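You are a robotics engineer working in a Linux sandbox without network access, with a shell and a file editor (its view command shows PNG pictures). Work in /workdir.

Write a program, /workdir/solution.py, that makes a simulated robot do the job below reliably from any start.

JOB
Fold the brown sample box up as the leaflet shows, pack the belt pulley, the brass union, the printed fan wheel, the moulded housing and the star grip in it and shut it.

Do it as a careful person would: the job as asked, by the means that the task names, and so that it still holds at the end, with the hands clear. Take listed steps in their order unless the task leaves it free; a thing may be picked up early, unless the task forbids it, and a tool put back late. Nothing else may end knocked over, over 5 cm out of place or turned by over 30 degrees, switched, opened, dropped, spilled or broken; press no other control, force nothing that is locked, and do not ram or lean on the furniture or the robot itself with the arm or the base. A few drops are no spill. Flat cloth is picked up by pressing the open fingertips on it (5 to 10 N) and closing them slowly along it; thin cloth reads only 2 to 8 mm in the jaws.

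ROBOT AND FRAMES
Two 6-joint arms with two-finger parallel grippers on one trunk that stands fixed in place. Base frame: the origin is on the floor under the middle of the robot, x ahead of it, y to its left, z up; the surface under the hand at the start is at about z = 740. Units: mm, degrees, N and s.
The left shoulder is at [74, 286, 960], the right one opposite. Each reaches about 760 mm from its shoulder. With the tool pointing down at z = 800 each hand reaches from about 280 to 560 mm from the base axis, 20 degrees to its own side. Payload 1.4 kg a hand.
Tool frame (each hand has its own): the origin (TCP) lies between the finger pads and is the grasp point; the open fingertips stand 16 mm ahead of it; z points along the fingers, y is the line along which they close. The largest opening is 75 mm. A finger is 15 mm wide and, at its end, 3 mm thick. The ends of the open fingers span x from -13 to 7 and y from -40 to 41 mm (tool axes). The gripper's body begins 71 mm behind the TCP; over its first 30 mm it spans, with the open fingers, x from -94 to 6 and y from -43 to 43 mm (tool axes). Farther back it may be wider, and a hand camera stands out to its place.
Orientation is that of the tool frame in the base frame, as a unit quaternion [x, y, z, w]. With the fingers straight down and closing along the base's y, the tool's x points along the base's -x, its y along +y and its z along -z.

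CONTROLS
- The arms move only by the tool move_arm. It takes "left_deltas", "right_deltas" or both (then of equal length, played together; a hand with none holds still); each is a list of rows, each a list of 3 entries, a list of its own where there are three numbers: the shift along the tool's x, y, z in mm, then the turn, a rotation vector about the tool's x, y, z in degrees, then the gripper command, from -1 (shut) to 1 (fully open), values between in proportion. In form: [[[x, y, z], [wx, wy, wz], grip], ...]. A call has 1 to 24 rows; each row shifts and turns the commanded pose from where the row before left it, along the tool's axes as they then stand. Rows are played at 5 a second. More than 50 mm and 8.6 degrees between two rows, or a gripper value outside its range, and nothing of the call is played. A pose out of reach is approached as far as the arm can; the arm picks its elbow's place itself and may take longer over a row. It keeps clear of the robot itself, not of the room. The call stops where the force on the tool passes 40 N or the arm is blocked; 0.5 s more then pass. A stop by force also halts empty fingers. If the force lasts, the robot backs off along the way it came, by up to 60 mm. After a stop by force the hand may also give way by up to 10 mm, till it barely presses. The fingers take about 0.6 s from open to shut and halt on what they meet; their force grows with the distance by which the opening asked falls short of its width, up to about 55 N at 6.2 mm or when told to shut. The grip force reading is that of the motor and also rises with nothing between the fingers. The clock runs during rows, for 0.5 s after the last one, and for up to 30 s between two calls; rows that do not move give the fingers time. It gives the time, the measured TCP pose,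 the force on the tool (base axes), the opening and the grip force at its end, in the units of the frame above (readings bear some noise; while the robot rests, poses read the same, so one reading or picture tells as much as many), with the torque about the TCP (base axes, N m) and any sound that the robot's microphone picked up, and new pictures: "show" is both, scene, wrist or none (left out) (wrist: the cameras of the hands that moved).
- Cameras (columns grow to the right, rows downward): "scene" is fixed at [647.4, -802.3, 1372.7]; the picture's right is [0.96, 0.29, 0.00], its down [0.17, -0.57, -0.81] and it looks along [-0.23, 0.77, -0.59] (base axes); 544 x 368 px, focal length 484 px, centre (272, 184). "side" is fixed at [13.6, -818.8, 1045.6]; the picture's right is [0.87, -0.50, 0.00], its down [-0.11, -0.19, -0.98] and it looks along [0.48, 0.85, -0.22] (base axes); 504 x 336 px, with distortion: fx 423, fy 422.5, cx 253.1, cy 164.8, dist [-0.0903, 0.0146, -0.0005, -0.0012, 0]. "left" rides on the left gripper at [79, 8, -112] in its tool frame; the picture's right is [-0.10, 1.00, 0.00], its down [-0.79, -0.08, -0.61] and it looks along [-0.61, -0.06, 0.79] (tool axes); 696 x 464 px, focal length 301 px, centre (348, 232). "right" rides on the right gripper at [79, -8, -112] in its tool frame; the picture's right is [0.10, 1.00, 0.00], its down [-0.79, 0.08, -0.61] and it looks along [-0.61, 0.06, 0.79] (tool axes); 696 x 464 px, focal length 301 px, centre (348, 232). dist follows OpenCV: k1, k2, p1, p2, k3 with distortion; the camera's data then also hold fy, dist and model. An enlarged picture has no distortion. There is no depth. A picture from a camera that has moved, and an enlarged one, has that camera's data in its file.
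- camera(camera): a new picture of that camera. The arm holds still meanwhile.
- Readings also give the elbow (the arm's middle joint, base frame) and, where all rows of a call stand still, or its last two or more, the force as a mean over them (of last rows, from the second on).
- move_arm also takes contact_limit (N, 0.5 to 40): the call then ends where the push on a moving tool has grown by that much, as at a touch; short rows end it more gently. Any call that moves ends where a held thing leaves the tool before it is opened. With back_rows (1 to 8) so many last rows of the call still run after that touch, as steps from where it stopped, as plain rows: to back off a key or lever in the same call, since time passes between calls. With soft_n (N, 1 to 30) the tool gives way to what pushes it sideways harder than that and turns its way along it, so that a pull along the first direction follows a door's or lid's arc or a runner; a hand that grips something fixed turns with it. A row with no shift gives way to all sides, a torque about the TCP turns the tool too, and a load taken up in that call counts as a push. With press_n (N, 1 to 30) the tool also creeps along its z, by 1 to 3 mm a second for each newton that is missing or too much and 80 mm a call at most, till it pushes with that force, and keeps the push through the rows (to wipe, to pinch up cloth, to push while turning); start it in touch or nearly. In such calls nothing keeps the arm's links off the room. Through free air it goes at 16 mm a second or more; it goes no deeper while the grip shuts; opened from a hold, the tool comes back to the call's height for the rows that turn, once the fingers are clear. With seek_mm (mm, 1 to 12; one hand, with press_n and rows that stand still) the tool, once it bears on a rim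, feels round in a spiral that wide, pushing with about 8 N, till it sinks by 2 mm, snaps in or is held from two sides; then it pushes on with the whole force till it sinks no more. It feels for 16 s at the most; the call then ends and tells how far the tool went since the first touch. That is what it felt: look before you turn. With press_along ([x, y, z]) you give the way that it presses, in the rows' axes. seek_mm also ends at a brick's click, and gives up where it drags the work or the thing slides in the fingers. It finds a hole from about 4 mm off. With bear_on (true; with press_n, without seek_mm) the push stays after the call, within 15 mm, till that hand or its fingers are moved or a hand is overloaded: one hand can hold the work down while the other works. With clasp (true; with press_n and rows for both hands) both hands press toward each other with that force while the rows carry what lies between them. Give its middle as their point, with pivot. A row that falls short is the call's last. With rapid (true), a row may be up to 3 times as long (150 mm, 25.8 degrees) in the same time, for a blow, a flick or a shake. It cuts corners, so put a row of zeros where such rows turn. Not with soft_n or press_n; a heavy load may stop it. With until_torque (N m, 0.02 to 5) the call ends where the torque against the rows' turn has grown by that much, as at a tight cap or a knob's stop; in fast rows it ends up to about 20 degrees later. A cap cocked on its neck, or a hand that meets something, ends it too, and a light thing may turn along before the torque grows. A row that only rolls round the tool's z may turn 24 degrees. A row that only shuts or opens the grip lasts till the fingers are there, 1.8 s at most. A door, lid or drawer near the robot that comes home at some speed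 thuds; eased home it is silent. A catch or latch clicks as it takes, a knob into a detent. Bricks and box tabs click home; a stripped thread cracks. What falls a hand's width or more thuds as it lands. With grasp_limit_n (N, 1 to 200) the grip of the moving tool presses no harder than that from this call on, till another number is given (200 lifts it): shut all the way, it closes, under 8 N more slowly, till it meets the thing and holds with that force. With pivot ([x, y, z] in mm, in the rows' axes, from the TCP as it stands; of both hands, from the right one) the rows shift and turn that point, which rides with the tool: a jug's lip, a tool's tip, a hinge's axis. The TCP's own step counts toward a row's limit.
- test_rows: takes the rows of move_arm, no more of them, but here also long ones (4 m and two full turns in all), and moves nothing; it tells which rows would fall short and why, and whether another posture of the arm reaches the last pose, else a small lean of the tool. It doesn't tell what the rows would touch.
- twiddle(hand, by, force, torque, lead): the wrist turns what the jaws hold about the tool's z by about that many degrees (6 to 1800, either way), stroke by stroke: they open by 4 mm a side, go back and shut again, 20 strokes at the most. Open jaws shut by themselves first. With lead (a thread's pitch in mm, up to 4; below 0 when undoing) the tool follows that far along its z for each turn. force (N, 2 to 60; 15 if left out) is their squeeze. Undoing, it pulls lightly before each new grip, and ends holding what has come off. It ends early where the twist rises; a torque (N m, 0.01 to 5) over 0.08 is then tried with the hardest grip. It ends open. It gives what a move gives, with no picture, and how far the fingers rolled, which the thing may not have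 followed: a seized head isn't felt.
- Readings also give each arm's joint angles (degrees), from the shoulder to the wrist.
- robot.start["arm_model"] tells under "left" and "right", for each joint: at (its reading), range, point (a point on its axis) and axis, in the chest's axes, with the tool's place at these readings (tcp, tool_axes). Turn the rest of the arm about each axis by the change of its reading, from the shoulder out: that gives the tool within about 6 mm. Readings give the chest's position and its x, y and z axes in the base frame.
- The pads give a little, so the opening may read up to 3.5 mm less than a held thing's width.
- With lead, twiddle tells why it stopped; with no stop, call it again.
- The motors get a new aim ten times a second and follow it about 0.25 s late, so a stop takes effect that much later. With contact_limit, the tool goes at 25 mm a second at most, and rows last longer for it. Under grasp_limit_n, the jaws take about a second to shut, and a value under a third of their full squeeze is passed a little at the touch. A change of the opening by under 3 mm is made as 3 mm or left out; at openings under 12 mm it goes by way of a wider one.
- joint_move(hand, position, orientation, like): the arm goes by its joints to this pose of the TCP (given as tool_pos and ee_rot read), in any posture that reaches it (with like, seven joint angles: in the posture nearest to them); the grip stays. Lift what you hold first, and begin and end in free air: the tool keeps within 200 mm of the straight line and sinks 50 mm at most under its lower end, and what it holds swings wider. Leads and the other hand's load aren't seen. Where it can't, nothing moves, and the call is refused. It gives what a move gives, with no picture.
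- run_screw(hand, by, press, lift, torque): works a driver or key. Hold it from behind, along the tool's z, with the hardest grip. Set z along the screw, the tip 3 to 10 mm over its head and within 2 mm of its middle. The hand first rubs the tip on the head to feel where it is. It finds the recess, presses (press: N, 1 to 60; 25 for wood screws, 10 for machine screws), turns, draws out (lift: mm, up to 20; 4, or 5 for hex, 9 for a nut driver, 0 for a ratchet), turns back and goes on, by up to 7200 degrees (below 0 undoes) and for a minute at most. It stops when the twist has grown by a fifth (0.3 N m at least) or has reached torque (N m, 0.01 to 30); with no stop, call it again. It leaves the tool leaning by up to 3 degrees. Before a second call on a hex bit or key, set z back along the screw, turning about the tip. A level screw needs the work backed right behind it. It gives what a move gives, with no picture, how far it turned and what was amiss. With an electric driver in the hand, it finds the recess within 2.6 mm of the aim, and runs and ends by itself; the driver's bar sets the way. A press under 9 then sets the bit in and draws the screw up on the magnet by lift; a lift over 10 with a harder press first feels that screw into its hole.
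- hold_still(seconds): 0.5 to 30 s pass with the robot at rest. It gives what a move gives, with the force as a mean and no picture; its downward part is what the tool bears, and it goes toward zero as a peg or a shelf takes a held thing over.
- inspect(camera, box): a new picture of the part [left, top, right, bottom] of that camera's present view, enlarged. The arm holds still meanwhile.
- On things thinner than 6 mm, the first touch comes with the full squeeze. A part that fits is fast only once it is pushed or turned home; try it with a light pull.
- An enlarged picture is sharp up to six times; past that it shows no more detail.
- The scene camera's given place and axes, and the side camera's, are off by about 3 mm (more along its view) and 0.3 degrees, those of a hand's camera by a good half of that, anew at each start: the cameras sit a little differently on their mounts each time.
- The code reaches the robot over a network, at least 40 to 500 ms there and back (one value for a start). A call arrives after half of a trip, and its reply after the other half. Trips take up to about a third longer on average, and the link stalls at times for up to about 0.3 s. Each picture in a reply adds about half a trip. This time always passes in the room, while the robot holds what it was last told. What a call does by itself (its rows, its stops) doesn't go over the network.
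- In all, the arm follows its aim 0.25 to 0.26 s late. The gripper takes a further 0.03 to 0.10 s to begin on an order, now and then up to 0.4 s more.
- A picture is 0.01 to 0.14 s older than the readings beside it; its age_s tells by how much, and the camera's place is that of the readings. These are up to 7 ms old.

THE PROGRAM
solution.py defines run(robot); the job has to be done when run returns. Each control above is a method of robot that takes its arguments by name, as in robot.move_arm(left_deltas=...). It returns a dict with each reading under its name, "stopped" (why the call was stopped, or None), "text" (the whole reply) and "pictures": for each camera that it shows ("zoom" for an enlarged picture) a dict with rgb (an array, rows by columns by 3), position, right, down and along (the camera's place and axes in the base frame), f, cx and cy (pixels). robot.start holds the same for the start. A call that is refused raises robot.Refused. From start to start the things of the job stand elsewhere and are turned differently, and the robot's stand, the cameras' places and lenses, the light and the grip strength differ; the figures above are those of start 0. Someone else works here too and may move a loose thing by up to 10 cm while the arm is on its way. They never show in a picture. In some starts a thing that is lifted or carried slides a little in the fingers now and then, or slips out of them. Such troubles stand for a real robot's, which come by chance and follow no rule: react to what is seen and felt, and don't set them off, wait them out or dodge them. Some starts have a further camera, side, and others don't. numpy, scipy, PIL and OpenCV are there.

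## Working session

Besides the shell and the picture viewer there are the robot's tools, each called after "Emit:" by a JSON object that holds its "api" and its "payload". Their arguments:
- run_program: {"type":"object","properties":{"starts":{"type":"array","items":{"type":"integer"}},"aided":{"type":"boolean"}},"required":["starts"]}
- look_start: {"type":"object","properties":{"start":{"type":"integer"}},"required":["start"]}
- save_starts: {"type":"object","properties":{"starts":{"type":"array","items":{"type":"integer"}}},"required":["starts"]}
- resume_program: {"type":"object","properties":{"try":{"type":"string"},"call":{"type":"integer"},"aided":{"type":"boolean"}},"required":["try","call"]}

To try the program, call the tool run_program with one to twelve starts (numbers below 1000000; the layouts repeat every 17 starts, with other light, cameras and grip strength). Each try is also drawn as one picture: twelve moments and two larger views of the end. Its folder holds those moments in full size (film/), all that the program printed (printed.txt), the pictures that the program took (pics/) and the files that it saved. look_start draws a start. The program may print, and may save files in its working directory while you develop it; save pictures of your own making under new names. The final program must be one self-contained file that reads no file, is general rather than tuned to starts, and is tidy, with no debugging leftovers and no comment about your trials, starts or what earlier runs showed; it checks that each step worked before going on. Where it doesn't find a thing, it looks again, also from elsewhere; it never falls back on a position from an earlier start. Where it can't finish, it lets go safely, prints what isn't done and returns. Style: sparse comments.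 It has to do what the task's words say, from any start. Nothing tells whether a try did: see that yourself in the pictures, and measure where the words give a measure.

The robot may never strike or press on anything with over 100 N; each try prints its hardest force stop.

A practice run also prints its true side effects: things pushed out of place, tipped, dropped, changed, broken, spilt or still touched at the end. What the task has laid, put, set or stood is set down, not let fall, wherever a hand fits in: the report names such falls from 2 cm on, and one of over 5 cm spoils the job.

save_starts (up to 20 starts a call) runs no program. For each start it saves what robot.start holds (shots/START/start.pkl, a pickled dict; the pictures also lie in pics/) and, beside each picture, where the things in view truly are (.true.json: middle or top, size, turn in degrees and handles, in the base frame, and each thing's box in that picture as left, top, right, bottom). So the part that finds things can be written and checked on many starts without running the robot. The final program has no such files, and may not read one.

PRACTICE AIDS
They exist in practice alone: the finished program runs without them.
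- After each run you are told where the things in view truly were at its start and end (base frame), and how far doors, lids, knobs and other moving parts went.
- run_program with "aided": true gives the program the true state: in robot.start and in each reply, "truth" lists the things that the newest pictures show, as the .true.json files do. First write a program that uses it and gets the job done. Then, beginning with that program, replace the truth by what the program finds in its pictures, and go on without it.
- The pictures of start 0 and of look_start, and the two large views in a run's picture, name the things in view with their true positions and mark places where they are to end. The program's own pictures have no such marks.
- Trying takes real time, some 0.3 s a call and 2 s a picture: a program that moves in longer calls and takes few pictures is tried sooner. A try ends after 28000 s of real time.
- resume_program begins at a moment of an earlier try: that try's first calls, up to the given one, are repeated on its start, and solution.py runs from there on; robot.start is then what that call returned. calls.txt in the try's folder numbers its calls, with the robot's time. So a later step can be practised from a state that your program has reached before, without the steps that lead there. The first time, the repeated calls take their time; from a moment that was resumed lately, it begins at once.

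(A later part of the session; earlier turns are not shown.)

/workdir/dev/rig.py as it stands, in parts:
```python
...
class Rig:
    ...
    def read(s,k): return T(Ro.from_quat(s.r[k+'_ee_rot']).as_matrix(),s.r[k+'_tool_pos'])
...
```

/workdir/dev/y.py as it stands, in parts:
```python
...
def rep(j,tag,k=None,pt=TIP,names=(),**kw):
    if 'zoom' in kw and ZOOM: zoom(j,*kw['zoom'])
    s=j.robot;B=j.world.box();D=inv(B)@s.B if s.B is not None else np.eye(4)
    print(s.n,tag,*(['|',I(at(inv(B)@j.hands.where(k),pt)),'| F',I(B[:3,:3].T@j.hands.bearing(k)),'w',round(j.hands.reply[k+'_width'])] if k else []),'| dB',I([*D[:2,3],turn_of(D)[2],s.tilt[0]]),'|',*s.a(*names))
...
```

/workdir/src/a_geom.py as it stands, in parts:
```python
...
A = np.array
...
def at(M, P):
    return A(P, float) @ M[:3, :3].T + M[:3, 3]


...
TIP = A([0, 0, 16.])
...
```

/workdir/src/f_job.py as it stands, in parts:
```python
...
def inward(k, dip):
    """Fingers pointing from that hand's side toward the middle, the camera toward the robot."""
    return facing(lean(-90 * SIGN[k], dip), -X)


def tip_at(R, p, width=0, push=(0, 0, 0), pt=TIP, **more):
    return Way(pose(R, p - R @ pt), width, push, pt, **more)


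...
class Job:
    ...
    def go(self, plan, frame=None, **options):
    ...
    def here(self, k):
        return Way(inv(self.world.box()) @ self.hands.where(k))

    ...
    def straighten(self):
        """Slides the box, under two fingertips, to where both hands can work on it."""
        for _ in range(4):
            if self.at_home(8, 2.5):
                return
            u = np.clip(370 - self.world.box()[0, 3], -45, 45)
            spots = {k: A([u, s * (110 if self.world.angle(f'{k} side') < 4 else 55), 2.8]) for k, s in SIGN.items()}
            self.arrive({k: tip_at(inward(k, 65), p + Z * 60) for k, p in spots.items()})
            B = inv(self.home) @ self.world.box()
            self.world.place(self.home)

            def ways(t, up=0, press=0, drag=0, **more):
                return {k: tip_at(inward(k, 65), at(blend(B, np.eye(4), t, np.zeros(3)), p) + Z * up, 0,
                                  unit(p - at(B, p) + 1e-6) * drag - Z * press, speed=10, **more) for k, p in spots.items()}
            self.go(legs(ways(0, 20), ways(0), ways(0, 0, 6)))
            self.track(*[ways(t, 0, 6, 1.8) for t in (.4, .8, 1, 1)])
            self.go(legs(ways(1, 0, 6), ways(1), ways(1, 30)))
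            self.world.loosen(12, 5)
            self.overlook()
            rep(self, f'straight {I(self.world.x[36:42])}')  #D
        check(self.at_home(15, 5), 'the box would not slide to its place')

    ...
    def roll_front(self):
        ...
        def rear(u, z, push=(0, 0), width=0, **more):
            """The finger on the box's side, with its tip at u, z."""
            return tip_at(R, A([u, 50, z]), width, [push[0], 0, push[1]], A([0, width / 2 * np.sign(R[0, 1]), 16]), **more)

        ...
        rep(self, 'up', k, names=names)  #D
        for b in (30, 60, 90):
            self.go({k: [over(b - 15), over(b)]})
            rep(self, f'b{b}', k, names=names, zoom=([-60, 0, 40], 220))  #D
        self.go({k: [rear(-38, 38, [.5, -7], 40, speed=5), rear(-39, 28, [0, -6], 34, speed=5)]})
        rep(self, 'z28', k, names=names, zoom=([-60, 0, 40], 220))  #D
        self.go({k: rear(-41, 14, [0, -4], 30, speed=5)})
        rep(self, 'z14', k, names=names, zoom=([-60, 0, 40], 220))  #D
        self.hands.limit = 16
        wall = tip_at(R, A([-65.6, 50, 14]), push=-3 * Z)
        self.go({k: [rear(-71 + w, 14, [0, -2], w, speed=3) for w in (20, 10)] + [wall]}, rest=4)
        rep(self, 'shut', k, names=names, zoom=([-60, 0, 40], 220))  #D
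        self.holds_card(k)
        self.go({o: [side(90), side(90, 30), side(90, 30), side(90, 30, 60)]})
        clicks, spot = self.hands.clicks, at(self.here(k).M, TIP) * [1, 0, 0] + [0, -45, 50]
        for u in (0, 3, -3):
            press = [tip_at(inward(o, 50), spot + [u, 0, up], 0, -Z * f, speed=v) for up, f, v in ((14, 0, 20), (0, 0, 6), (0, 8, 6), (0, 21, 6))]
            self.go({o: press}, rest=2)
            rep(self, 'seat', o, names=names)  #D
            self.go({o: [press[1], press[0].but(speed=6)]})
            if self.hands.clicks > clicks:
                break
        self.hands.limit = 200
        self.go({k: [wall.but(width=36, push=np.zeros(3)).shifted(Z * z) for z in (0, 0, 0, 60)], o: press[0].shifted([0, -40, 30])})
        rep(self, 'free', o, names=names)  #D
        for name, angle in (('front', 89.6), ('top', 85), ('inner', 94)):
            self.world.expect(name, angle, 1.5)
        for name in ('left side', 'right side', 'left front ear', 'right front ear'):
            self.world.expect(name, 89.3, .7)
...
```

Emit:
{"api": "run_program", "payload": {"starts": [13,0,5,7], "aided": true}}

```text
start 13: the program ran to its end; ended at 298 s after 97 calls; force stops 0; side effects: return box front is still touched; return box inner is still touched; return box right side is still touched; picture: runs/057_start13/film.png
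truly, at the start (base frame, mm): brown sample box middle [404.0, -59.0, 741.0], turned -89.0 degrees; belt pulley middle [320.0, 217.0, 748.0], turned -58.0 degrees; brown sample box inside top [406.0, -59.0, 743.0], turned -89.0 degrees; brass union middle [452.0, 261.0, 749.0], turned -21.0 degrees; printed fan wheel middle [285.0, -249.0, 749.0], turned -98.0 degrees; moulded housing middle [430.0, -262.0, 748.0], turned 105.0 degrees; star grip middle [356.0, -331.0, 749.0], turned -88.0 degrees; brown sample box right front ear middle [313.0, -175.0, 741.0], turned to -0.0 degrees (shut 90.0, open 0.0); brown sample box right side middle [407.0, -173.0, 741.0], turned to 0.0 degrees (shut 90.0, open 0.0); brown sample box left front ear middle [307.0, 53.0, 741.0], turned to -0.0 degrees (shut 90.0, open 0.0); brown sample box front wall middle [312.0, -61.0, 741.0], turned to -0.0 degrees (shut 90.0, open 0.0); brown sample box wall top middle [286.0, -62.0, 741.0], turned to -0.0 degrees (shut 90.0, open 0.0); brown sample box inner wall middle [261.0, -62.0, 741.0], turned to 0.0 degrees (shut 90.0, open 0.0); brown sample box right back ear middle [498.0, -170.0, 741.0], turned to 0.0 degrees (shut 90.0, open 0.0); brown sample box left side middle [401.0, 55.0, 741.0], turned to 0.0 degrees (shut 90.0, open 0.0); brown sample box back wall middle [496.0, -56.0, 741.0], turned to -0.0 degrees (shut 90.0, open 0.0)
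truly, at the end (base frame, mm): brown sample box middle [410.0, -14.0, 741.0], turned -92.0 degrees; belt pulley middle [320.0, 217.0, 748.0], turned -58.0 degrees; brown sample box inside top [412.0, -14.0, 743.0], turned -92.0 degrees; brass union middle [452.0, 261.0, 749.0], turned -21.0 degrees; printed fan wheel middle [285.0, -249.0, 749.0], turned -98.0 degrees; moulded housing middle [430.0, -262.0, 748.0], turned 105.0 degrees; star grip middle [356.0, -331.0, 749.0], turned -88.0 degrees; brown sample box right side middle [407.0, -106.0, 764.0], turned to 89.5 degrees (shut 90.0, open 0.0); brown sample box left front ear middle [346.0, 51.0, 764.0], turned to 89.5 degrees (shut 90.0, open 0.0); brown sample box inner wall middle [355.0, -12.0, 766.0], turned to 64.7 degrees (shut 90.0, open 0.0); brown sample box front wall middle [341.0, -12.0, 764.0], turned to 88.6 degrees (shut 90.0, open 0.0); brown sample box wall top middle [344.0, -12.0, 786.0], turned to 94.5 degrees (shut 90.0, open 0.0); brown sample box right back ear middle [482.0, -84.0, 764.0], turned to 72.0 degrees (shut 90.0, open 0.0); brown sample box left side middle [413.0, 78.0, 764.0], turned to 89.7 degrees (shut 90.0, open 0.0); brown sample box right front ear middle [342.0, -75.0, 764.0], turned to 89.5 degrees (shut 90.0, open 0.0); brown sample box back wall middle [502.0, -17.0, 741.0], turned to 0.1 degrees (shut 90.0, open 0.0)
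truly, parts that move: brown sample box right front ear turns from 90 (shut) to 0 (open) degrees: -0 at the start, -1.7 to 113.5 on the way, 89.5 at the end; brown sample box right side turns from 90 (shut) to 0 (open) degrees: 0 at the start, -0.1 to 135.2 on the way, 89.5 at the end; brown sample box left front ear turns from 90 (shut) to 0 (open) degrees: -0 at the start, -3.1 to 118.4 on the way, 89.5 at the end; brown sample box front wall turns from 90 (shut) to 0 (open) degrees: -0 at the start, -0.1 to 90.7 on the way, 88.6 at the end; brown sample box wall top turns from 90 (shut) to 0 (open) degrees: -0 at the start, -0 to 96 on the way, 94.5 at the end; brown sample box inner wall turns from 90 (shut) to 0 (open) degrees: 0 at the start, 0 to 64.7 on the way, 64.7 at the end; brown sample box right back ear turns from 90 (shut) to 0 (open) degrees: 0 at the start, -1.7 to 137.3 on the way, 72 at the end; brown sample box left side turns from 90 (shut) to 0 (open) degrees: 0 at the start, 0 to 136.1 on the way, 89.7 at the end

start 0: the program ran to its end; ended at 337 s after 124 calls; force stops 0; side effects: return box front is still touched; return box inner is still touched; return box right side is still touched; picture: runs/057_start0/film.png
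truly, at the start (base frame, mm): brown sample box middle [437.0, -69.0, 741.0], turned -60.0 degrees; belt pulley middle [407.0, 176.0, 748.0], turned -90.0 degrees; brown sample box inside top [439.0, -69.0, 743.0], turned -60.0 degrees; brass union middle [494.0, 211.0, 749.0], turned 12.0 degrees; printed fan wheel middle [370.0, -285.0, 749.0], turned -102.0 degrees; moulded housing middle [478.0, -262.0, 748.0], turned 70.0 degrees; star grip middle [419.0, -346.0, 749.0], turned -110.0 degrees; brown sample box left front ear middle [299.0, -17.0, 741.0], turned to -0.0 degrees (shut 90.0, open 0.0); brown sample box inner wall middle [313.0, -140.0, 741.0], turned to 0.0 degrees (shut 90.0, open 0.0); brown sample box right front ear middle [412.0, -215.0, 741.0], turned to -0.0 degrees (shut 90.0, open 0.0); brown sample box wall top middle [335.0, -128.0, 741.0], turned to -0.0 degrees (shut 90.0, open 0.0); brown sample box left side middle [380.0, 30.0, 741.0], turned to 0.0 degrees (shut 90.0, open 0.0); brown sample box front wall middle [357.0, -115.0, 741.0], turned to -0.0 degrees (shut 90.0, open 0.0); brown sample box right side middle [494.0, -169.0, 741.0], turned to 0.0 degrees (shut 90.0, open 0.0); brown sample box left back ear middle [460.0, 75.0, 741.0], turned to 0.0 degrees (shut 90.0, open 0.0); brown sample box back wall middle [517.0, -24.0, 741.0], turned to -0.0 degrees (shut 90.0, open 0.0)
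truly, at the end (base frame, mm): brown sample box middle [407.0, -5.0, 741.0], turned -91.0 degrees; belt pulley middle [387.0, 295.0, 748.0], turned -87.0 degrees; brown sample box inside top [408.0, -5.0, 743.0], turned -91.0 degrees; brass union middle [494.0, 211.0, 749.0], turned 12.0 degrees; printed fan wheel middle [370.0, -285.0, 749.0], turned -102.0 degrees; moulded housing middle [478.0, -262.0, 748.0], turned 70.0 degrees; star grip middle [419.0, -346.0, 749.0], turned -110.0 degrees; brown sample box right side middle [405.0, -97.0, 764.0], turned to 89.1 degrees (shut 90.0, open 0.0); brown sample box left front ear middle [348.0, 59.0, 763.0], turned to 102.1 degrees (shut 90.0, open 0.0); brown sample box wall top middle [342.0, -4.0, 787.0], turned to 88.9 degrees (shut 90.0, open 0.0); brown sample box inner wall middle [366.0, -4.0, 780.0], turned to 17.7 degrees (shut 90.0, open 0.0); brown sample box front wall middle [338.0, -4.0, 764.0], turned to 90.4 degrees (shut 90.0, open 0.0); brown sample box right back ear middle [480.0, -74.0, 764.0], turned to 71.3 degrees (shut 90.0, open 0.0); brown sample box left side middle [408.0, 86.0, 764.0], turned to 91.8 degrees (shut 90.0, open 0.0); brown sample box right front ear middle [340.0, -67.0, 764.0], turned to 89.9 degrees (shut 90.0, open 0.0); brown sample box back wall middle [499.0, -6.0, 741.0], turned to 0.1 degrees (shut 90.0, open 0.0)
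truly, parts that move: brown sample box left front ear turns from 90 (shut) to 0 (open) degrees: -0 at the start, -1.6 to 120.5 on the way, 102.1 at the end; brown sample box inner wall turns from 90 (shut) to 0 (open) degrees: 0 at the start, 0 to 17.7 on the way, 17.7 at the end; brown sample box right front ear turns from 90 (shut) to 0 (open) degrees: -0 at the start, -2.6 to 112.8 on the way, 89.9 at the end; brown sample box wall top turns from 90 (shut) to 0 (open) degrees: -0 at the start, -0 to 89.6 on the way, 88.9 at the end; brown sample box left side turns from 90 (shut) to 0 (open) degrees: 0 at the start, -0.1 to 135.2 on the way, 91.8 at the end; brown sample box front wall turns from 90 (shut) to 0 (open) degrees: -0 at the start, -0.1 to 90.7 on the way, 90.4 at the end; brown sample box right side turns from 90 (shut) to 0 (open) degrees: 0 at the start, -0.1 to 135.7 on the way, 89.1 at the end; brown sample box left back ear turns from 90 (shut) to 0 (open) degrees: 0 at the start, -1.6 to 138.3 on the way, 71.3 at the end

start 5: the program ran to its end; ended at 354 s after 125 calls; force stops 0; side effects: return box front is still touched; return box inner is still touched; return box right side is still touched; picture: runs/057_start5/film.png
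truly, at the start (base frame, mm): brown sample box middle [279.0, 120.0, 741.0], turned -80.0 degrees; belt pulley middle [248.0, 306.0, 748.0], turned -101.0 degrees; brown sample box inside top [280.0, 120.0, 743.0], turned -80.0 degrees; brass union middle [384.0, 323.0, 749.0], turned 8.0 degrees; printed fan wheel middle [255.0, -187.0, 749.0], turned -70.0 degrees; moulded housing middle [353.0, -193.0, 748.0], turned 71.0 degrees; star grip middle [307.0, -301.0, 749.0], turned -94.0 degrees; brown sample box back wall middle [369.0, 136.0, 741.0], turned to -0.0 degrees (shut 90.0, open 0.0); brown sample box left back ear middle [349.0, 248.0, 741.0], turned to 0.0 degrees (shut 90.0, open 0.0); brown sample box lid middle [454.0, 150.0, 741.0], turned to -0.0 degrees (shut 90.0, open 0.0); brown sample box left lid wing middle [439.0, 253.0, 741.0], turned to 0.0 degrees (shut 90.0, open 0.0); brown sample box left side middle [259.0, 232.0, 741.0], turned to 0.0 degrees (shut 90.0, open 0.0); brown sample box right back ear middle [388.0, 23.0, 741.0], turned to 0.0 degrees (shut 90.0, open 0.0); brown sample box right side middle [298.0, 7.0, 741.0], turned to 0.0 degrees (shut 90.0, open 0.0); brown sample box right lid wing middle [475.0, 49.0, 741.0], turned to 0.0 degrees (shut 90.0, open 0.0); brown sample box right front ear middle [205.0, -9.0, 741.0], turned to -0.0 degrees (shut 90.0, open 0.0)
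truly, at the end (base frame, mm): brown sample box middle [417.0, 9.0, 741.0], turned -89.0 degrees; belt pulley middle [248.0, 306.0, 748.0], turned -101.0 degrees; brown sample box inside top [419.0, 9.0, 743.0], turned -89.0 degrees; brass union middle [384.0, 323.0, 749.0], turned 8.0 degrees; printed fan wheel middle [377.0, -296.0, 749.0], turned -70.0 degrees; moulded housing middle [347.0, -227.0, 748.0], turned 70.0 degrees; star grip middle [307.0, -301.0, 749.0], turned -94.0 degrees; brown sample box left front ear middle [350.0, 71.0, 764.0], turned to 89.5 degrees (shut 90.0, open 0.0); brown sample box right side middle [418.0, -83.0, 764.0], turned to 89.2 degrees (shut 90.0, open 0.0); brown sample box inner wall middle [362.0, 8.0, 766.0], turned to 69.4 degrees (shut 90.0, open 0.0); brown sample box front wall middle [347.0, 8.0, 764.0], turned to 88.6 degrees (shut 90.0, open 0.0); brown sample box wall top middle [351.0, 8.0, 787.0], turned to 91.2 degrees (shut 90.0, open 0.0); brown sample box right back ear middle [492.0, -58.0, 764.0], turned to 71.3 degrees (shut 90.0, open 0.0); brown sample box left side middle [416.0, 100.0, 764.0], turned to 89.2 degrees (shut 90.0, open 0.0); brown sample box right front ear middle [352.0, -56.0, 764.0], turned to 89.5 degrees (shut 90.0, open 0.0); brown sample box back wall middle [509.0, 10.0, 741.0], turned to 0.1 degrees (shut 90.0, open 0.0)
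truly, parts that move: brown sample box back wall turns from 90 (shut) to 0 (open) degrees: -0 at the start, -0.8 to 10.5 on the way, 0.1 at the end; brown sample box left back ear turns from 90 (shut) to 0 (open) degrees: 0 at the start, -1.8 to 138.3 on the way, 71.4 at the end; brown sample box lid turns from 90 (shut) to 0 (open) degrees: -0 at the start, -0 to -0 on the way, -0 at the end; brown sample box left lid wing turns from 90 (shut) to 0 (open) degrees: 0 at the start, 0 to 5.1 on the way, 1.3 at the end; brown sample box left side turns from 90 (shut) to 0 (open) degrees: 0 at the start, -0.1 to 135.3 on the way, 89.2 at the end; brown sample box right back ear turns from 90 (shut) to 0 (open) degrees: 0 at the start, -1.7 to 138.1 on the way, 71.3 at the end; brown sample box right side turns from 90 (shut) to 0 (open) degrees: 0 at the start, -0.1 to 135.2 on the way, 89.2 at the end; brown sample box right lid wing turns from 90 (shut) to 0 (open) degrees: 0 at the start, 0 to 4 on the way, 1.3 at the end

start 7: the program ran to its end; ended at 326 s after 114 calls; force stops 0; side effects: return box front is still touched; return box inner is still touched; return box right side is still touched; picture: runs/057_start7/film.png
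truly, at the start (base frame, mm): brown sample box middle [347.0, -33.0, 741.0], turned -110.0 degrees; belt pulley middle [299.0, 173.0, 748.0], turned -94.0 degrees; brown sample box inside top [348.0, -34.0, 743.0], turned -110.0 degrees; brass union middle [406.0, 222.0, 749.0], turned 9.0 degrees; printed fan wheel middle [250.0, -296.0, 749.0], turned -75.0 degrees; moulded housing middle [396.0, -290.0, 748.0], turned 62.0 degrees; star grip middle [314.0, -336.0, 749.0], turned -97.0 degrees; brown sample box left front ear middle [296.0, 106.0, 741.0], turned to -0.0 degrees (shut 90.0, open 0.0); brown sample box left side middle [385.0, 74.0, 741.0], turned to 0.0 degrees (shut 90.0, open 0.0); brown sample box front wall middle [260.0, -2.0, 741.0], turned to -0.0 degrees (shut 90.0, open 0.0); brown sample box right side middle [308.0, -141.0, 741.0], turned to 0.0 degrees (shut 90.0, open 0.0); brown sample box right back ear middle [394.0, -172.0, 741.0], turned to 0.0 degrees (shut 90.0, open 0.0); brown sample box wall top middle [236.0, 6.0, 741.0], turned to -0.0 degrees (shut 90.0, open 0.0); brown sample box inner wall middle [212.0, 15.0, 741.0], turned to 0.0 degrees (shut 90.0, open 0.0); brown sample box right front ear middle [219.0, -109.0, 741.0], turned to -0.0 degrees (shut 90.0, open 0.0); brown sample box left back ear middle [471.0, 43.0, 741.0], turned to 0.0 degrees (shut 90.0, open 0.0)
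truly, at the end (base frame, mm): brown sample box middle [397.0, 11.0, 741.0], turned -92.0 degrees; belt pulley middle [297.0, 239.0, 748.0], turned -95.0 degrees; brown sample box inside top [399.0, 11.0, 743.0], turned -92.0 degrees; brass union middle [406.0, 222.0, 749.0], turned 9.0 degrees; printed fan wheel middle [250.0, -296.0, 749.0], turned -75.0 degrees; moulded housing middle [396.0, -290.0, 748.0], turned 62.0 degrees; star grip middle [314.0, -336.0, 749.0], turned -97.0 degrees; brown sample box right side middle [394.0, -81.0, 764.0], turned to 89.6 degrees (shut 90.0, open 0.0); brown sample box left front ear middle [334.0, 77.0, 764.0], turned to 89.5 degrees (shut 90.0, open 0.0); brown sample box inner wall middle [343.0, 13.0, 766.0], turned to 64.1 degrees (shut 90.0, open 0.0); brown sample box front wall middle [328.0, 14.0, 764.0], turned to 88.6 degrees (shut 90.0, open 0.0); brown sample box wall top middle [331.0, 14.0, 786.0], turned to 95.0 degrees (shut 90.0, open 0.0); brown sample box right back ear middle [468.0, -60.0, 764.0], turned to 71.4 degrees (shut 90.0, open 0.0); brown sample box left side middle [401.0, 102.0, 764.0], turned to 89.8 degrees (shut 90.0, open 0.0); brown sample box right front ear middle [329.0, -49.0, 764.0], turned to 89.5 degrees (shut 90.0, open 0.0); brown sample box back wall middle [489.0, 7.0, 741.0], turned to 0.1 degrees (shut 90.0, open 0.0)
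truly, parts that move: brown sample box left front ear turns from 90 (shut) to 0 (open) degrees: -0 at the start, -3.2 to 119.2 on the way, 89.5 at the end; brown sample box left side turns from 90 (shut) to 0 (open) degrees: 0 at the start, -0.1 to 136.1 on the way, 89.8 at the end; brown sample box front wall turns from 90 (shut) to 0 (open) degrees: -0 at the start, -0.1 to 90.7 on the way, 88.6 at the end; brown sample box right side turns from 90 (shut) to 0 (open) degrees: 0 at the start, -0.1 to 135.7 on the way, 89.6 at the end; brown sample box right back ear turns from 90 (shut) to 0 (open) degrees: 0 at the start, -2.6 to 137.2 on the way, 71.4 at the end; brown sample box wall top turns from 90 (shut) to 0 (open) degrees: -0 at the start, -0 to 96.5 on the way, 95 at the end; brown sample box inner wall turns from 90 (shut) to 0 (open) degrees: 0 at the start, 0 to 64.1 on the way, 64.1 at the end; brown sample box right front ear turns from 90 (shut) to 0 (open) degrees: -0 at the start, -2.6 to 113 on the way, 89.5 at the end
```

```bash
cd /workdir && dev/lg 4 | cut -c1-150 | grep -v "CLASH.*box" | awk '/^==/{print} /# front/{p=1} /^==/{p=0} p{print}' 
```

```text
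== runs/057_start0
# front 104 284
108 top | -38 99 75 | F -8 4 2 w 2 | dB -24 -4 -0 50 | 45.4 65.8
111 set | dB -2 -6 -0 0 | 19.3 66.4
  look 112 right [136   7] [ 6.2  9.2 -1.2]
  look 112 left [100   0] [-5.7 -9.5 -0.1]
113 held | 16 -98 15 | F 4 3 -14 w 2 | dB -1 -4 -1 0 | 19.2 68.1 56.4
115 hooked | -67 36 89 | F 6 -4 1 w 30 | dB 3 -2 -2 0 | 71.8 8.7
116 let go | -156 52 78 | F -3 5 1 w 0 | dB 3 -2 -2 0 | 32.7 1.2
118 up | -78 49 84 | F 3 -2 -3 w 0 | dB 3 -2 -2 0 | 77.8 8.4 7.3 82.6 58.4 88.5 88.4
119 b30 | -59 50 80 | F 6 -1 -3 w 25 | dB 5 -2 -3 0 | 90.7 17.6 12.8 98.5 58.8 90.2 88.5
120 b60 | -51 48 70 | F -2 3 -6 w 38 | dB 6 -1 -3 0 | 90.6 42.8 13.9 110.5 64.0 90.1 88.5
121 b90 | -49 47 55 | F 2 -2 -7 w 45 | dB 6 -1 -3 0 | 90.6 66.5 13.9 120.5 79.4 90.0 88.6
122 z28 | -47 45 41 | F 0 -1 -11 w 34 | dB 5 -2 -3 0 | 90.4 89.6 13.8 103.7 91.7 89.8 89.1
123 z14 | -47 46 41 | F 3 -2 -16 w 32 | dB 5 -2 -3 0 | 90.4 88.8 16.3 103.2 91.8 89.9 89.1
124 shut | -49 46 41 | F 0 -0 -15 w 29 | dB 5 -2 -3 0 | 90.4 88.9 17.7 102.1 91.8 89.9 89.1
FAILED 124 front the card is not between the fingers [1099, 793, 22]
== runs/057_start13
# front 77 240
81 top | -38 99 74 | F -6 1 -1 w 2 | dB -21 -4 -0 51 | 46.7 66.5
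84 set | dB 4 -6 -0 0 | 20.2 67.4
  look 85 right [130   6] [ 2.7 10.4 -1.2]
  look 85 left [153   0] [-4.4 -9.1 -0.2]
86 held | 18 -97 16 | F -7 -2 -12 w 2 | dB 5 -2 -0 0 | 20.0 67.0 57.2
88 hooked | -67 35 87 | F 4 -1 -0 w 30 | dB 6 -1 -1 0 | 74.1 8.0
89 let go | -157 48 74 | F -3 4 0 w 0 | dB 6 -1 -1 0 | 34.7 1.4
91 up | -73 47 82 | F 4 -1 -2 w 0 | dB 6 -1 -1 0 | 82.6 7.7 6.8 85.5 59.7 88.9 88.2
92 b30 | -61 51 78 | F 7 -2 -4 w 25 | dB 10 1 -3 0 | 90.7 18.2 12.6 98.4 60.2 90.2 88.4
93 b60 | -55 49 69 | F 2 -0 -6 w 38 | dB 10 1 -3 0 | 90.6 41.5 14.0 109.1 65.0 90.1 88.5
94 b90 | -51 48 53 | F 3 -1 -8 w 45 | dB 10 1 -3 0 | 90.6 70.0 13.5 118.4 82.4 90.1 88.5
95 z28 | -49 47 30 | F 3 -2 -8 w 34 | dB 9 -0 -2 0 | 90.3 95.2 32.5 92.4 90.0 89.8 89.5
96 z14 | -51 47 18 | F -2 1 -4 w 29 | dB 8 -0 -2 0 | 90.0 96.0 51.6 89.6 89.9 89.6 89.7
97 shut | -55 48 16 | F -1 -0 -3 w 21 | dB 8 -0 -2 0 | 88.6 94.5 64.7 89.5 89.7 89.5 89.5
FAILED 97 front the card is not between the fingers [1099, 793, 22]
== runs/057_start5
# front 105 299
109 top | -39 99 74 | F -3 -1 4 w 2 | dB -6 2 -0 50 | 47.1 66.8
112 set | dB 18 2 -0 0 | 20.0 66.7
  look 113 left [146   0] [-4.6 -9.5 -0.5]
114 held | 19 -97 14 | F -6 -1 -13 w 2 | dB 20 4 0 0 | 19.8 67.5 56.1
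116 hooked | -68 37 87 | F 4 -1 0 w 31 | dB 23 5 -1 0 | 71.9 8.8
117 let go | -155 50 75 | F -2 1 0 w 0 | dB 23 5 -1 0 | 33.1 1.4
119 up | -73 48 80 | F 3 -1 -2 w 0 | dB 23 5 -1 0 | 81.5 7.8 6.9 84.8 58.8 88.9 88.4
120 b30 | -64 50 77 | F 7 -1 -3 w 25 | dB 24 5 -2 0 | 90.7 17.7 12.8 98.4 59.2 90.2 88.5
121 b60 | -56 49 66 | F 7 -5 -5 w 38 | dB 24 5 -2 0 | 90.7 47.0 14.0 111.9 67.0 90.1 88.5
122 b90 | -54 46 53 | F 2 -3 -8 w 45 | dB 24 5 -2 0 | 90.6 69.0 13.6 118.0 81.8 90.0 88.6
123 z28 | -52 46 31 | F -1 1 -6 w 34 | dB 23 5 -2 0 | 90.3 94.6 31.0 92.2 89.9 89.8 89.5
124 z14 | -53 47 13 | F -1 0 -4 w 30 | dB 23 5 -1 0 | 88.2 93.6 56.6 89.5 89.5 89.6 89.3
125 shut | -58 47 13 | F -2 -0 -1 w 21 | dB 22 5 -1 0 | 88.6 91.2 69.4 89.5 89.2 89.5 89.2
FAILED 125 front the card is not between the fingers [1099, 793, 22]
== runs/057_start7
# front 94 270
98 top | -38 99 72 | F -4 0 -2 w 2 | dB -32 8 1 50 | 48.9 66.9
101 set | dB -8 10 1 0 | 21.1 67.6
  look 102 right [133   8] [ 2.8  8.3 -1.3]
  look 102 left [127   0] [ -4.2 -10.9  -0.3]
103 held | 18 -95 15 | F 1 -0 -14 w 2 | dB -6 13 0 0 | 20.8 68.4 56.7
105 hooked | -66 36 86 | F 2 1 -2 w 30 | dB -4 13 0 0 | 74.0 8.4
106 let go | -156 50 74 | F -1 1 1 w 0 | dB -5 13 0 0 | 32.8 1.1
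108 up | -77 48 81 | F 3 -0 -2 w 0 | dB -4 13 0 0 | 80.1 7.9 6.8 84.0 58.9 88.8 88.5
109 b30 | -60 50 77 | F 11 -5 -2 w 26 | dB -1 15 -2 0 | 90.7 20.2 12.8 99.4 59.6 90.2 88.7
110 b60 | -52 49 67 | F 4 -2 -5 w 38 | dB -1 15 -2 0 | 90.6 46.5 14.0 112.1 66.2 90.1 88.8
111 b90 | -49 48 53 | F 2 -2 -7 w 45 | dB -1 15 -2 0 | 90.6 70.7 13.5 119.2 82.8 90.1 88.8
112 z28 | -48 47 30 | F -1 1 -7 w 34 | dB -2 14 -2 0 | 90.4 96.3 30.6 92.5 90.3 89.8 89.7
113 z14 | -51 46 16 | F -2 1 -5 w 29 | dB -2 14 -1 0 | 90.0 96.5 52.1 89.6 89.9 89.6 89.8
114 shut | -54 47 14 | F -1 1 -2 w 21 | dB -3 14 -1 0 | 88.6 95.0 64.0 89.5 89.8 89.5 89.6
FAILED 114 front the card is not between the fingers [1099, 793, 22]
```

```bash
cd /workdir && cut -c1-130 runs/057_start0/log.txt | grep -v "CLASH.*box" | awk '/# front/{exit} {print}' 
```

```text
# calibrate 0 0
6 calibrated | dB -1 -3 0 0 |
# clear 6 15
parts 420 -341, 370 -276, 497 213, 405 180, 477 -259,
11 took 407 181 38 | 96 231 1 | F 1 -0 0 w 36 | dB -1 -2 0 0 |
14 put | 123 273 -0 | F 0 0 -4 w 36 | dB -1 -2 0 0 |
parts 421 -343, 370 -279, 499 213, 361 82, 409 232, 476 -262,
21 took 407 232 38 | 126 275 1 | F -1 1 -1 w 35 | dB -1 -3 0 0 |
24 put | 142 342 1 | F -0 2 -3 w 35 | dB -1 -3 0 0 |
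parts 419 -340, 369 -277, 494 216, 384 300, 476 -259,
parts 409 182, 420 -340, 496 221, 364 -282,
# straighten 30 69
  look 38 left [175   0] [11.3  1.1 -0.2]
38 straight 400 -4 740 0 0 5 | dB 0 -4 0 0 |
46 straight 402 -1 740 0 0 2 | dB 1 -3 -0 0 |
# left side 46 104
50 in | 28 -136 1 | F 2 8 -2 w 70 | dB 1 -3 -0 0 |
51 top | 29 -55 126 | F 12 5 2 w 70 | dB 1 -4 -0 2 | 2.3 1.5
54 in | 29 -135 1 | F 2 9 -2 w 70 | dB 1 -4 -0 2 |
55 top | 29 -86 132 | F 6 8 -0 w 70 | dB 0 16 -0 38 | 37.1 5.2
57 set | dB 1 -4 -0 0 | 10.7 1.4
60 under | -2 139 1 | F 2 -0 -1 w 0 | dB 0 -4 -1 0 | 10.7
61 a60 | -1 121 29 | F 2 -7 0 w 0 | dB 0 -4 -1 0 | 51.5
62 a150 | -1 69 27 | F 1 -3 -5 w 0 | dB 0 -4 -1 0 | 135.2
64 rest | dB 0 -4 -1 0 | 70.6
# right side 64 156
68 top | 19 58 125 | F 6 -7 3 w 2 | dB 2 -18 -0 33 | 31.9 68.4
71 set | dB 0 -5 -0 0 | 12.6 67.4
74 under | -1 -138 2 | F -0 1 -2 w 0 | dB 0 -5 -0 0 | 12.6
75 a60 | -3 -120 30 | F 0 4 1 w 0 | dB 0 -5 -0 0 | 55.5
76 a150 | -1 -70 28 | F 2 4 -5 w 0 | dB 0 -5 -0 0 | 135.7
78 rest | dB 0 -6 -0 0 | 71.4
# left ears 78 196
83 front ear | -102 79 28 | F -0 1 1 w 2 | dB 2 -4 -0 0 | 29.5 65.3
84 top | -48 62 35 | F 1 1 1 w 2 | dB 2 -4 -0 0 | 112.7 65.2
85 rest | dB 2 -4 -0 0 | 56.6 65.4
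87 back ear | 106 99 21 | F -1 -1 -0 w 2 | dB 2 -4 -0 0 | 0.0 66.4
89 top | 37 75 31 | F -3 0 1 w 2 | dB 2 -4 -0 0 | 138.3 66.9
90 rest | dB 2 -4 -0 0 | 71.3 66.9
# right ears 91 239
96 front ear | -103 -79 28 | F 0 -0 0 w 2 | dB 1 -4 -0 0 | 29.6 68.3
97 top | -47 -60 35 | F 1 0 -0 w 2 | dB 1 -4 -0 0 | 112.8 67.8
98 rest | dB 1 -4 -0 0 | 56.8 68.1
100 back ear | 106 -99 19 | F -3 -1 -1 w 2 | dB 1 -4 -0 0 | -0.4 67.8
102 top | 36 -73 28 | F -3 -1 2 w 2 | dB 0 -4 -0 0 | 138.2 69.5
103 rest | dB 0 -4 -0 0 | 71.4 69.2
```

```bash
cd /workdir && grep -n "z14" -B6 -A22 tmp/src_bak1/f_job.py | cut -c1-190; grep -l "SOUND.*click" runs/*/log.txt | head -20; grep -A8 " z14 " runs/055_start13/log.txt | cut -c1-150
```

```text
309-        for b in (30, 60, 90):
310-            self.go({k: [over(b - 15), over(b)]})
311-            rep(self, f'b{b}', k, names=names, zoom=([-60, 0, 40], 220))  #D
312-        self.go({k: [rear(-38, 38, [.5, -7], 40, speed=5), rear(-39, 28, [0, -6], 34, speed=5)]})
313-        rep(self, 'z28', k, names=names, zoom=([-60, 0, 40], 220))  #D
314-        self.go({k: rear(-41, 14, [0, -4], 30, speed=5)})
315:        rep(self, 'z14', k, names=names, zoom=([-60, 0, 40], 220))  #D
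316-        self.go({k: [rear(-71 + w, 14, [0, -2], w, speed=3) for w in (20, 10)] + [tip_at(R, A([-65.6, 50, 14]))]}, rest=2)
317-        rep(self, 'shut', k, names=names, zoom=([-60, 0, 40], 220))  #D
318-        self.go({k: [tip_at(R, A([-65.6, 50, z]), 40) for z in (14, 14, 14, 70)]})
319-        self.go({o: [side(90), side(90, 30), side(90, 30), side(90, 30, 60)]})
320-        for name, angle in (('front', 89.6), ('top', 78), ('inner', 101)):
321-            self.world.expect(name, angle, 1)
322-        for name in ('left side', 'right side', 'left front ear', 'right front ear'):
323-            self.world.expect(name, 89.3, .7)
324-        self.world.loosen(6, 4)
325-
326-    def overlook(self, *hands, u=0):
327-        self.world.loosen(4, 2)
328-        self.travel({k: tip_at(facing(lean(-90 * SIGN[k], 78), [-1, .6 * SIGN[k], 0]), [u + 25, 105 * SIGN[k], 100], 75)
329-                     for k in hands or SIGN}, look=True)
330-
331-    def seat_tabs(self):
332-        self.overlook()
333-        k, R = 'left', inward('left', 72)
334-        for v in (5, 45, -25):
335-            spot = A([-65.5, v, 51])
336-            self.travel({k: tip_at(R, spot + Z * 12), 'right': tip_at(inward('right', 75), [20, -150, 100], 75)})
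337-            self.go({k: [tip_at(R, spot, push=-Z * f, speed=6) for f in (0, 8, 20)]}, rest=2)
runs/034_start13/log.txt
runs/035_start13/log.txt
82 z14 | -52 46 19 | F -0 0 -4 w 30 | dB 9 1 -2 0 | 88.2 95.6 50.8 89.5 89.8 89.5 89.7
83 shut | -60 47 18 | F -2 -0 -2 w 9 | dB 9 1 -2 0 | 89.9 70.7 109.4 89.6 88.3 89.6 89.5
# tabs 85 283
  look 86 left [127  53] [-2.9 -3.6 -0.5]
  look 86 right [208  17] [ 2.6  1.5 -0.6]
88 seat | -66 3 60 | F -0 -2 -24 w 0 | dB 8 -3 0 0 | 52.0 41.2 63.5
91 seat | -70 40 62 | F 0 -1 -25 w 0 | dB 8 -3 0 0 | 50.6 40.0 61.4
94 seat | -38 -28 45 | F -4 1 -16 w 0 | dB 6 -3 0 0 | 78.2 52.5 65.3
# back ears 95 319
```

```bash
cd /workdir && for r in 034 035; do echo == $r; grep -v "CLASH.*box" runs/${r}_start13/log.txt | tail -14 | cut -c1-150; done; grep -h " shut |" runs/0[2-5]*/log.txt | cut -c1-140 | head
```

```text
== 034
  look 103 left 110 [-6.2 -4.3  0. ]
103 looked | 23 53 91 | F 1 -0 -0 w 75 | dB 6 -3 -0 0 | 89.6 75.7 103.1
105 press 0 | -66 10 52 | F -0 1 -1 w 0 | dB 6 -3 -0 0 | 89.6 75.7 103.1
0 ['stopped', 'text', 'clock', 'chest position', 'chest axes', 'truth', 'pictures'] | ['clock: 283.5', 'chest position: [0.2, -0.1, 959.8]', 'chest ax
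SOUND 106 heard: click, click
106 press 4 | -66 10 50 | F -0 0 -4 w 0 | dB 6 -3 -0 0 | 89.4 80.5 98.4
4 ['stopped', 'text', 'clock', 'chest position', 'chest axes', 'heard', 'truth', 'pictures'] | ['clock: 285.5', 'chest position: [0.2, -0.1, 959.8]', 
107 press 8 | -66 10 50 | F -1 -1 -10 w 0 | dB 6 -3 -0 0 | 89.4 80.5 98.4
8 ['stopped', 'text', 'clock', 'chest position', 'chest axes', 'truth', 'pictures'] | ['clock: 287.4', 'chest position: [0.1, -0.1, 959.8]', 'chest ax
108 press 14 | -66 9 50 | F -0 -0 -14 w 0 | dB 6 -3 -0 0 | 89.4 80.7 98.3
14 ['stopped', 'text', 'clock', 'chest position', 'chest axes', 'truth', 'pictures'] | ['clock: 289.5', 'chest position: [0.1, -0.1, 959.8]', 'chest a
109 press 20 | -65 10 50 | F -0 2 -19 w 0 | dB 6 -3 -0 0 | 89.5 85.6 93.4
20 ['stopped', 'text', 'clock', 'chest position', 'chest axes', 'truth', 'pictures'] | ['clock: 291.7', 'chest position: [0.0, -0.1, 959.8]', 'chest a
110 off | -66 9 82 | F -0 -1 0 w 0 | dB 2 1 -0 0 | 89.4 86.0 93.1
== 035
# back 123 338
CLASH 126 table right 7
STOP 127 stopped in row 7 (right hand): the force on the tool passed its limit at 40 N (the readings are from after the stop); the commanded pose is n
Traceback (most recent call last):
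  File "solution.py", line 1042, in run
    marks[n]=pickle.dumps(snapshot(j));print('#',n,spy.n,round(spy.t));f()
                                                                       ~^^
  File "solution.py", line 897, in raise_back
    self.go({k: [under.shifted([-10, -45, 5], speed=12), under.but(speed=12)]})
    ~~~~~~~^^^^^^^^^^^^^^^^^^^^^^^^^^^^^^^^^^^^^^^^^^^^^^^^^^^^^^^^^^^^^^^^^^^^
  File "solution.py", line 585, in go
    raise Failed('the arm was stopped')
<run_path>.Failed: the arm was stopped

94 shut | 30 164 43 | F 2 -0 1 w 0 | dB 13 -8 -2 0 | 14.9 1.3 -0.0 72.1 71.6 72.4 70.4
93 shut | -138 26 28 | F 1 -0 0 w 0 | dB 4 -2 -0 0 | 13.9 -0.1 -0.0 72.0 (70.5) 72.3 70.4
95 shut | -44 50 47 | F 1 -5 -15 w 0 | dB 5 -3 -0 0 | 120.7 6.9 1.5 157.5 48.3 157.6 48.3
97 shut | -69 54 8 | F -2 1 2 w 0 | dB 4 -2 -0 0 | 13.4 1.2 -0.0 56.7 71.7 76.4 89.2
98 shut | -55 47 45 | F 4 -1 -18 w 18 | dB 10 -2 -2 0 | 88.5 87.9 22.5 100.9 91.8 89.5 89.4
98 shut | -59 48 16 | F -2 3 1 w 9 | dB 10 3 -3 0 | 89.9 71.0 109.1 89.6 88.3 89.6 89.3
91 shut | -66 51 10 | F 0 0 2 w 0 | dB 6 -2 -1 0 | 0.4 9.6 -0.8 1.0 65.4 56.1 89.0
83 shut | -60 47 18 | F -2 -0 -2 w 9 | dB 9 1 -2 0 | 89.9 70.7 109.4 89.6 88.3 89.6 89.5
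124 shut | -49 46 41 | F 0 -0 -15 w 29 | dB 5 -2 -3 0 | 90.4 88.9 17.7 102.1 91.8 89.9 89.1
97 shut | -55 48 16 | F -1 -0 -3 w 21 | dB 8 -0 -2 0 | 88.6 94.5 64.7 89.5 89.7 89.5 89.5
```

```bash
cd /workdir && python3 - <<'E'
import re
p='src/f_job.py';s=open(p).read()
s=s.replace("""        self.go({k: [rear(-38, 38, [.5, -7], 40, speed=5), rear(-39, 28, [0, -6], 34, speed=5)]})
        rep(self, 'z28', k, names=names, zoom=([-60, 0, 40], 220))  #D
""","""        for _ in range(4):
            self.go({k: [rear(-38, 42, [.5, -6], 42, speed=2), rear(-38, 36, [.5, -7], 40, speed=2), rear(-39, 28, [0, -6], 34, speed=4)]}, rest=1)
            rep(self, 'z28', k, names=names, zoom=([-60, 0, 40], 220))  #D
            if at(self.here(k).M, TIP)[2] < 36:
                break
            self.go({k: rear(-38, 45, [0, -3], 42, speed=5)}, rest=5)
            rep(self, 'eased', k, names=names)  #D
""")
s=s.replace("""        self.hands.limit = 16
        wall = tip_at(R, A([-65.6, 50, 14]), push=-3 * Z)
        self.go({k: [rear(-71 + w, 14, [0, -2], w, speed=3) for w in (20, 10)] + [wall]}, rest=4)
""","""        wall = tip_at(R, A([-65.6, 50, 14]), push=-2 * Z)
        self.go({k: [rear(-71 + w, 14, [0, -2], w, speed=3) for w in (20, 10)] + [wall]}, rest=2)
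""")
s=s.replace("""        for u in (0, 3, -3):
            press = [tip_at(inward(o, 50), spot + [u, 0, up], 0, -Z * f, speed=v) for up, f, v in ((14, 0, 20), (0, 0, 6), (0, 8, 6), (0, 21, 6))]
            self.go({o: press}, rest=2)
""","""        for u in (0, 3, -3):
            press = [tip_at(inward(o, 50), spot + [u, 0, up], 0, -Z * f, speed=v) for up, f, v in ((14, 0, 20), (0, 0, 6), (0, 8, 6), (0, 21, 6))]
            self.go({o: press[:2]})
            self.hands.limit = 10
            self.go({o: press[2:], k: wall}, rest=3)
""")
open(p,'w').write(s)
E
dev/b ZOOM=False from=057_start0:front
```

```text
resume 057_start0 call 104
```

Emit:
{"api": "resume_program", "payload": {"try": "057_start0", "call": 104, "aided": true}}

```text
start 0: the program ran to its end; ended at 447 s after 55 calls; force stops 0; side effects: return box front is still touched; return box inner is still touched; picture: runs/058_start0/film.png
truly, at the start (base frame, mm): brown sample box middle [437.0, -69.0, 741.0], turned -60.0 degrees; belt pulley middle [407.0, 176.0, 748.0], turned -90.0 degrees; brown sample box inside top [439.0, -69.0, 743.0], turned -60.0 degrees; brass union middle [494.0, 211.0, 749.0], turned 12.0 degrees; printed fan wheel middle [370.0, -285.0, 749.0], turned -102.0 degrees; moulded housing middle [478.0, -262.0, 748.0], turned 70.0 degrees; star grip middle [419.0, -346.0, 749.0], turned -110.0 degrees; brown sample box left front ear middle [299.0, -17.0, 741.0], turned to -0.0 degrees (shut 90.0, open 0.0); brown sample box inner wall middle [313.0, -140.0, 741.0], turned to 0.0 degrees (shut 90.0, open 0.0); brown sample box right front ear middle [412.0, -215.0, 741.0], turned to -0.0 degrees (shut 90.0, open 0.0); brown sample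 box wall top middle [335.0, -128.0, 741.0], turned to -0.0 degrees (shut 90.0, open 0.0); brown sample box left side middle [380.0, 30.0, 741.0], turned to 0.0 degrees (shut 90.0, open 0.0); brown sample box front wall middle [357.0, -115.0, 741.0], turned to -0.0 degrees (shut 90.0, open 0.0); brown sample box right side middle [494.0, -169.0, 741.0], turned to 0.0 degrees (shut 90.0, open 0.0); brown sample box left back ear middle [460.0, 75.0, 741.0], turned to 0.0 degrees (shut 90.0, open 0.0); brown sample box back wall middle [517.0, -24.0, 741.0], turned to -0.0 degrees (shut 90.0, open 0.0)
truly, at the end (base frame, mm): brown sample box middle [343.0, -2.0, 742.0], turned -90.0 degrees; belt pulley middle [387.0, 295.0, 748.0], turned -87.0 degrees; brown sample box inside top [345.0, -2.0, 744.0], turned -90.0 degrees; brass union middle [494.0, 211.0, 749.0], turned 12.0 degrees; printed fan wheel middle [370.0, -285.0, 749.0], turned -102.0 degrees; moulded housing middle [478.0, -262.0, 748.0], turned 70.0 degrees; star grip middle [419.0, -346.0, 749.0], turned -110.0 degrees; brown sample box left front ear middle [277.0, 61.0, 764.0], turned to 89.6 degrees (shut 90.0, open 0.0); brown sample box wall top middle [277.0, -2.0, 787.0], turned to 81.4 degrees (shut 90.0, open 0.0); brown sample box inner wall middle [280.0, -2.0, 765.0], turned to 99.1 degrees (shut 90.0, open 0.0); brown sample box front wall middle [274.0, -2.0, 764.0], turned to 89.6 degrees (shut 90.0, open 0.0); brown sample box right lid wing middle [513.0, -106.0, 792.0], turned to 0.7 degrees (shut 90.0, open 0.0); brown sample box left side middle [343.0, 89.0, 765.0], turned to 90.7 degrees (shut 90.0, open 0.0); brown sample box lid flap middle [584.0, -2.0, 826.0], turned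 to -0.0 degrees (shut 90.0, open 0.0); brown sample box lid middle [510.0, -2.0, 791.0], turned to -2.3 degrees (shut 90.0, open 0.0); brown sample box right front ear middle [277.0, -65.0, 764.0], turned to 89.6 degrees (shut 90.0, open 0.0)
truly, parts that move: brown sample box left front ear turns from 90 (shut) to 0 (open) degrees: -0 at the start, -1.6 to 119.8 on the way, 89.6 at the end; brown sample box inner wall turns from 90 (shut) to 0 (open) degrees: 0 at the start, 0 to 108.9 on the way, 99.1 at the end; brown sample box right front ear turns from 90 (shut) to 0 (open) degrees: -0 at the start, -2.6 to 112.8 on the way, 89.6 at the end; brown sample box wall top turns from 90 (shut) to 0 (open) degrees: -0 at the start, -0 to 96.6 on the way, 81.4 at the end; brown sample box left side turns from 90 (shut) to 0 (open) degrees: 0 at the start, -0.1 to 135.2 on the way, 90.7 at the end; brown sample box front wall turns from 90 (shut) to 0 (open) degrees: -0 at the start, -0.1 to 90.7 on the way, 89.6 at the end; brown sample box right side turns from 90 (shut) to 0 (open) degrees: 0 at the start, -0.1 to 135.7 on the way, 90.5 at the end; brown sample box left back ear turns from 90 (shut) to 0 (open) degrees: 0 at the start, -1.6 to 172 on the way, 90.1 at the end
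```

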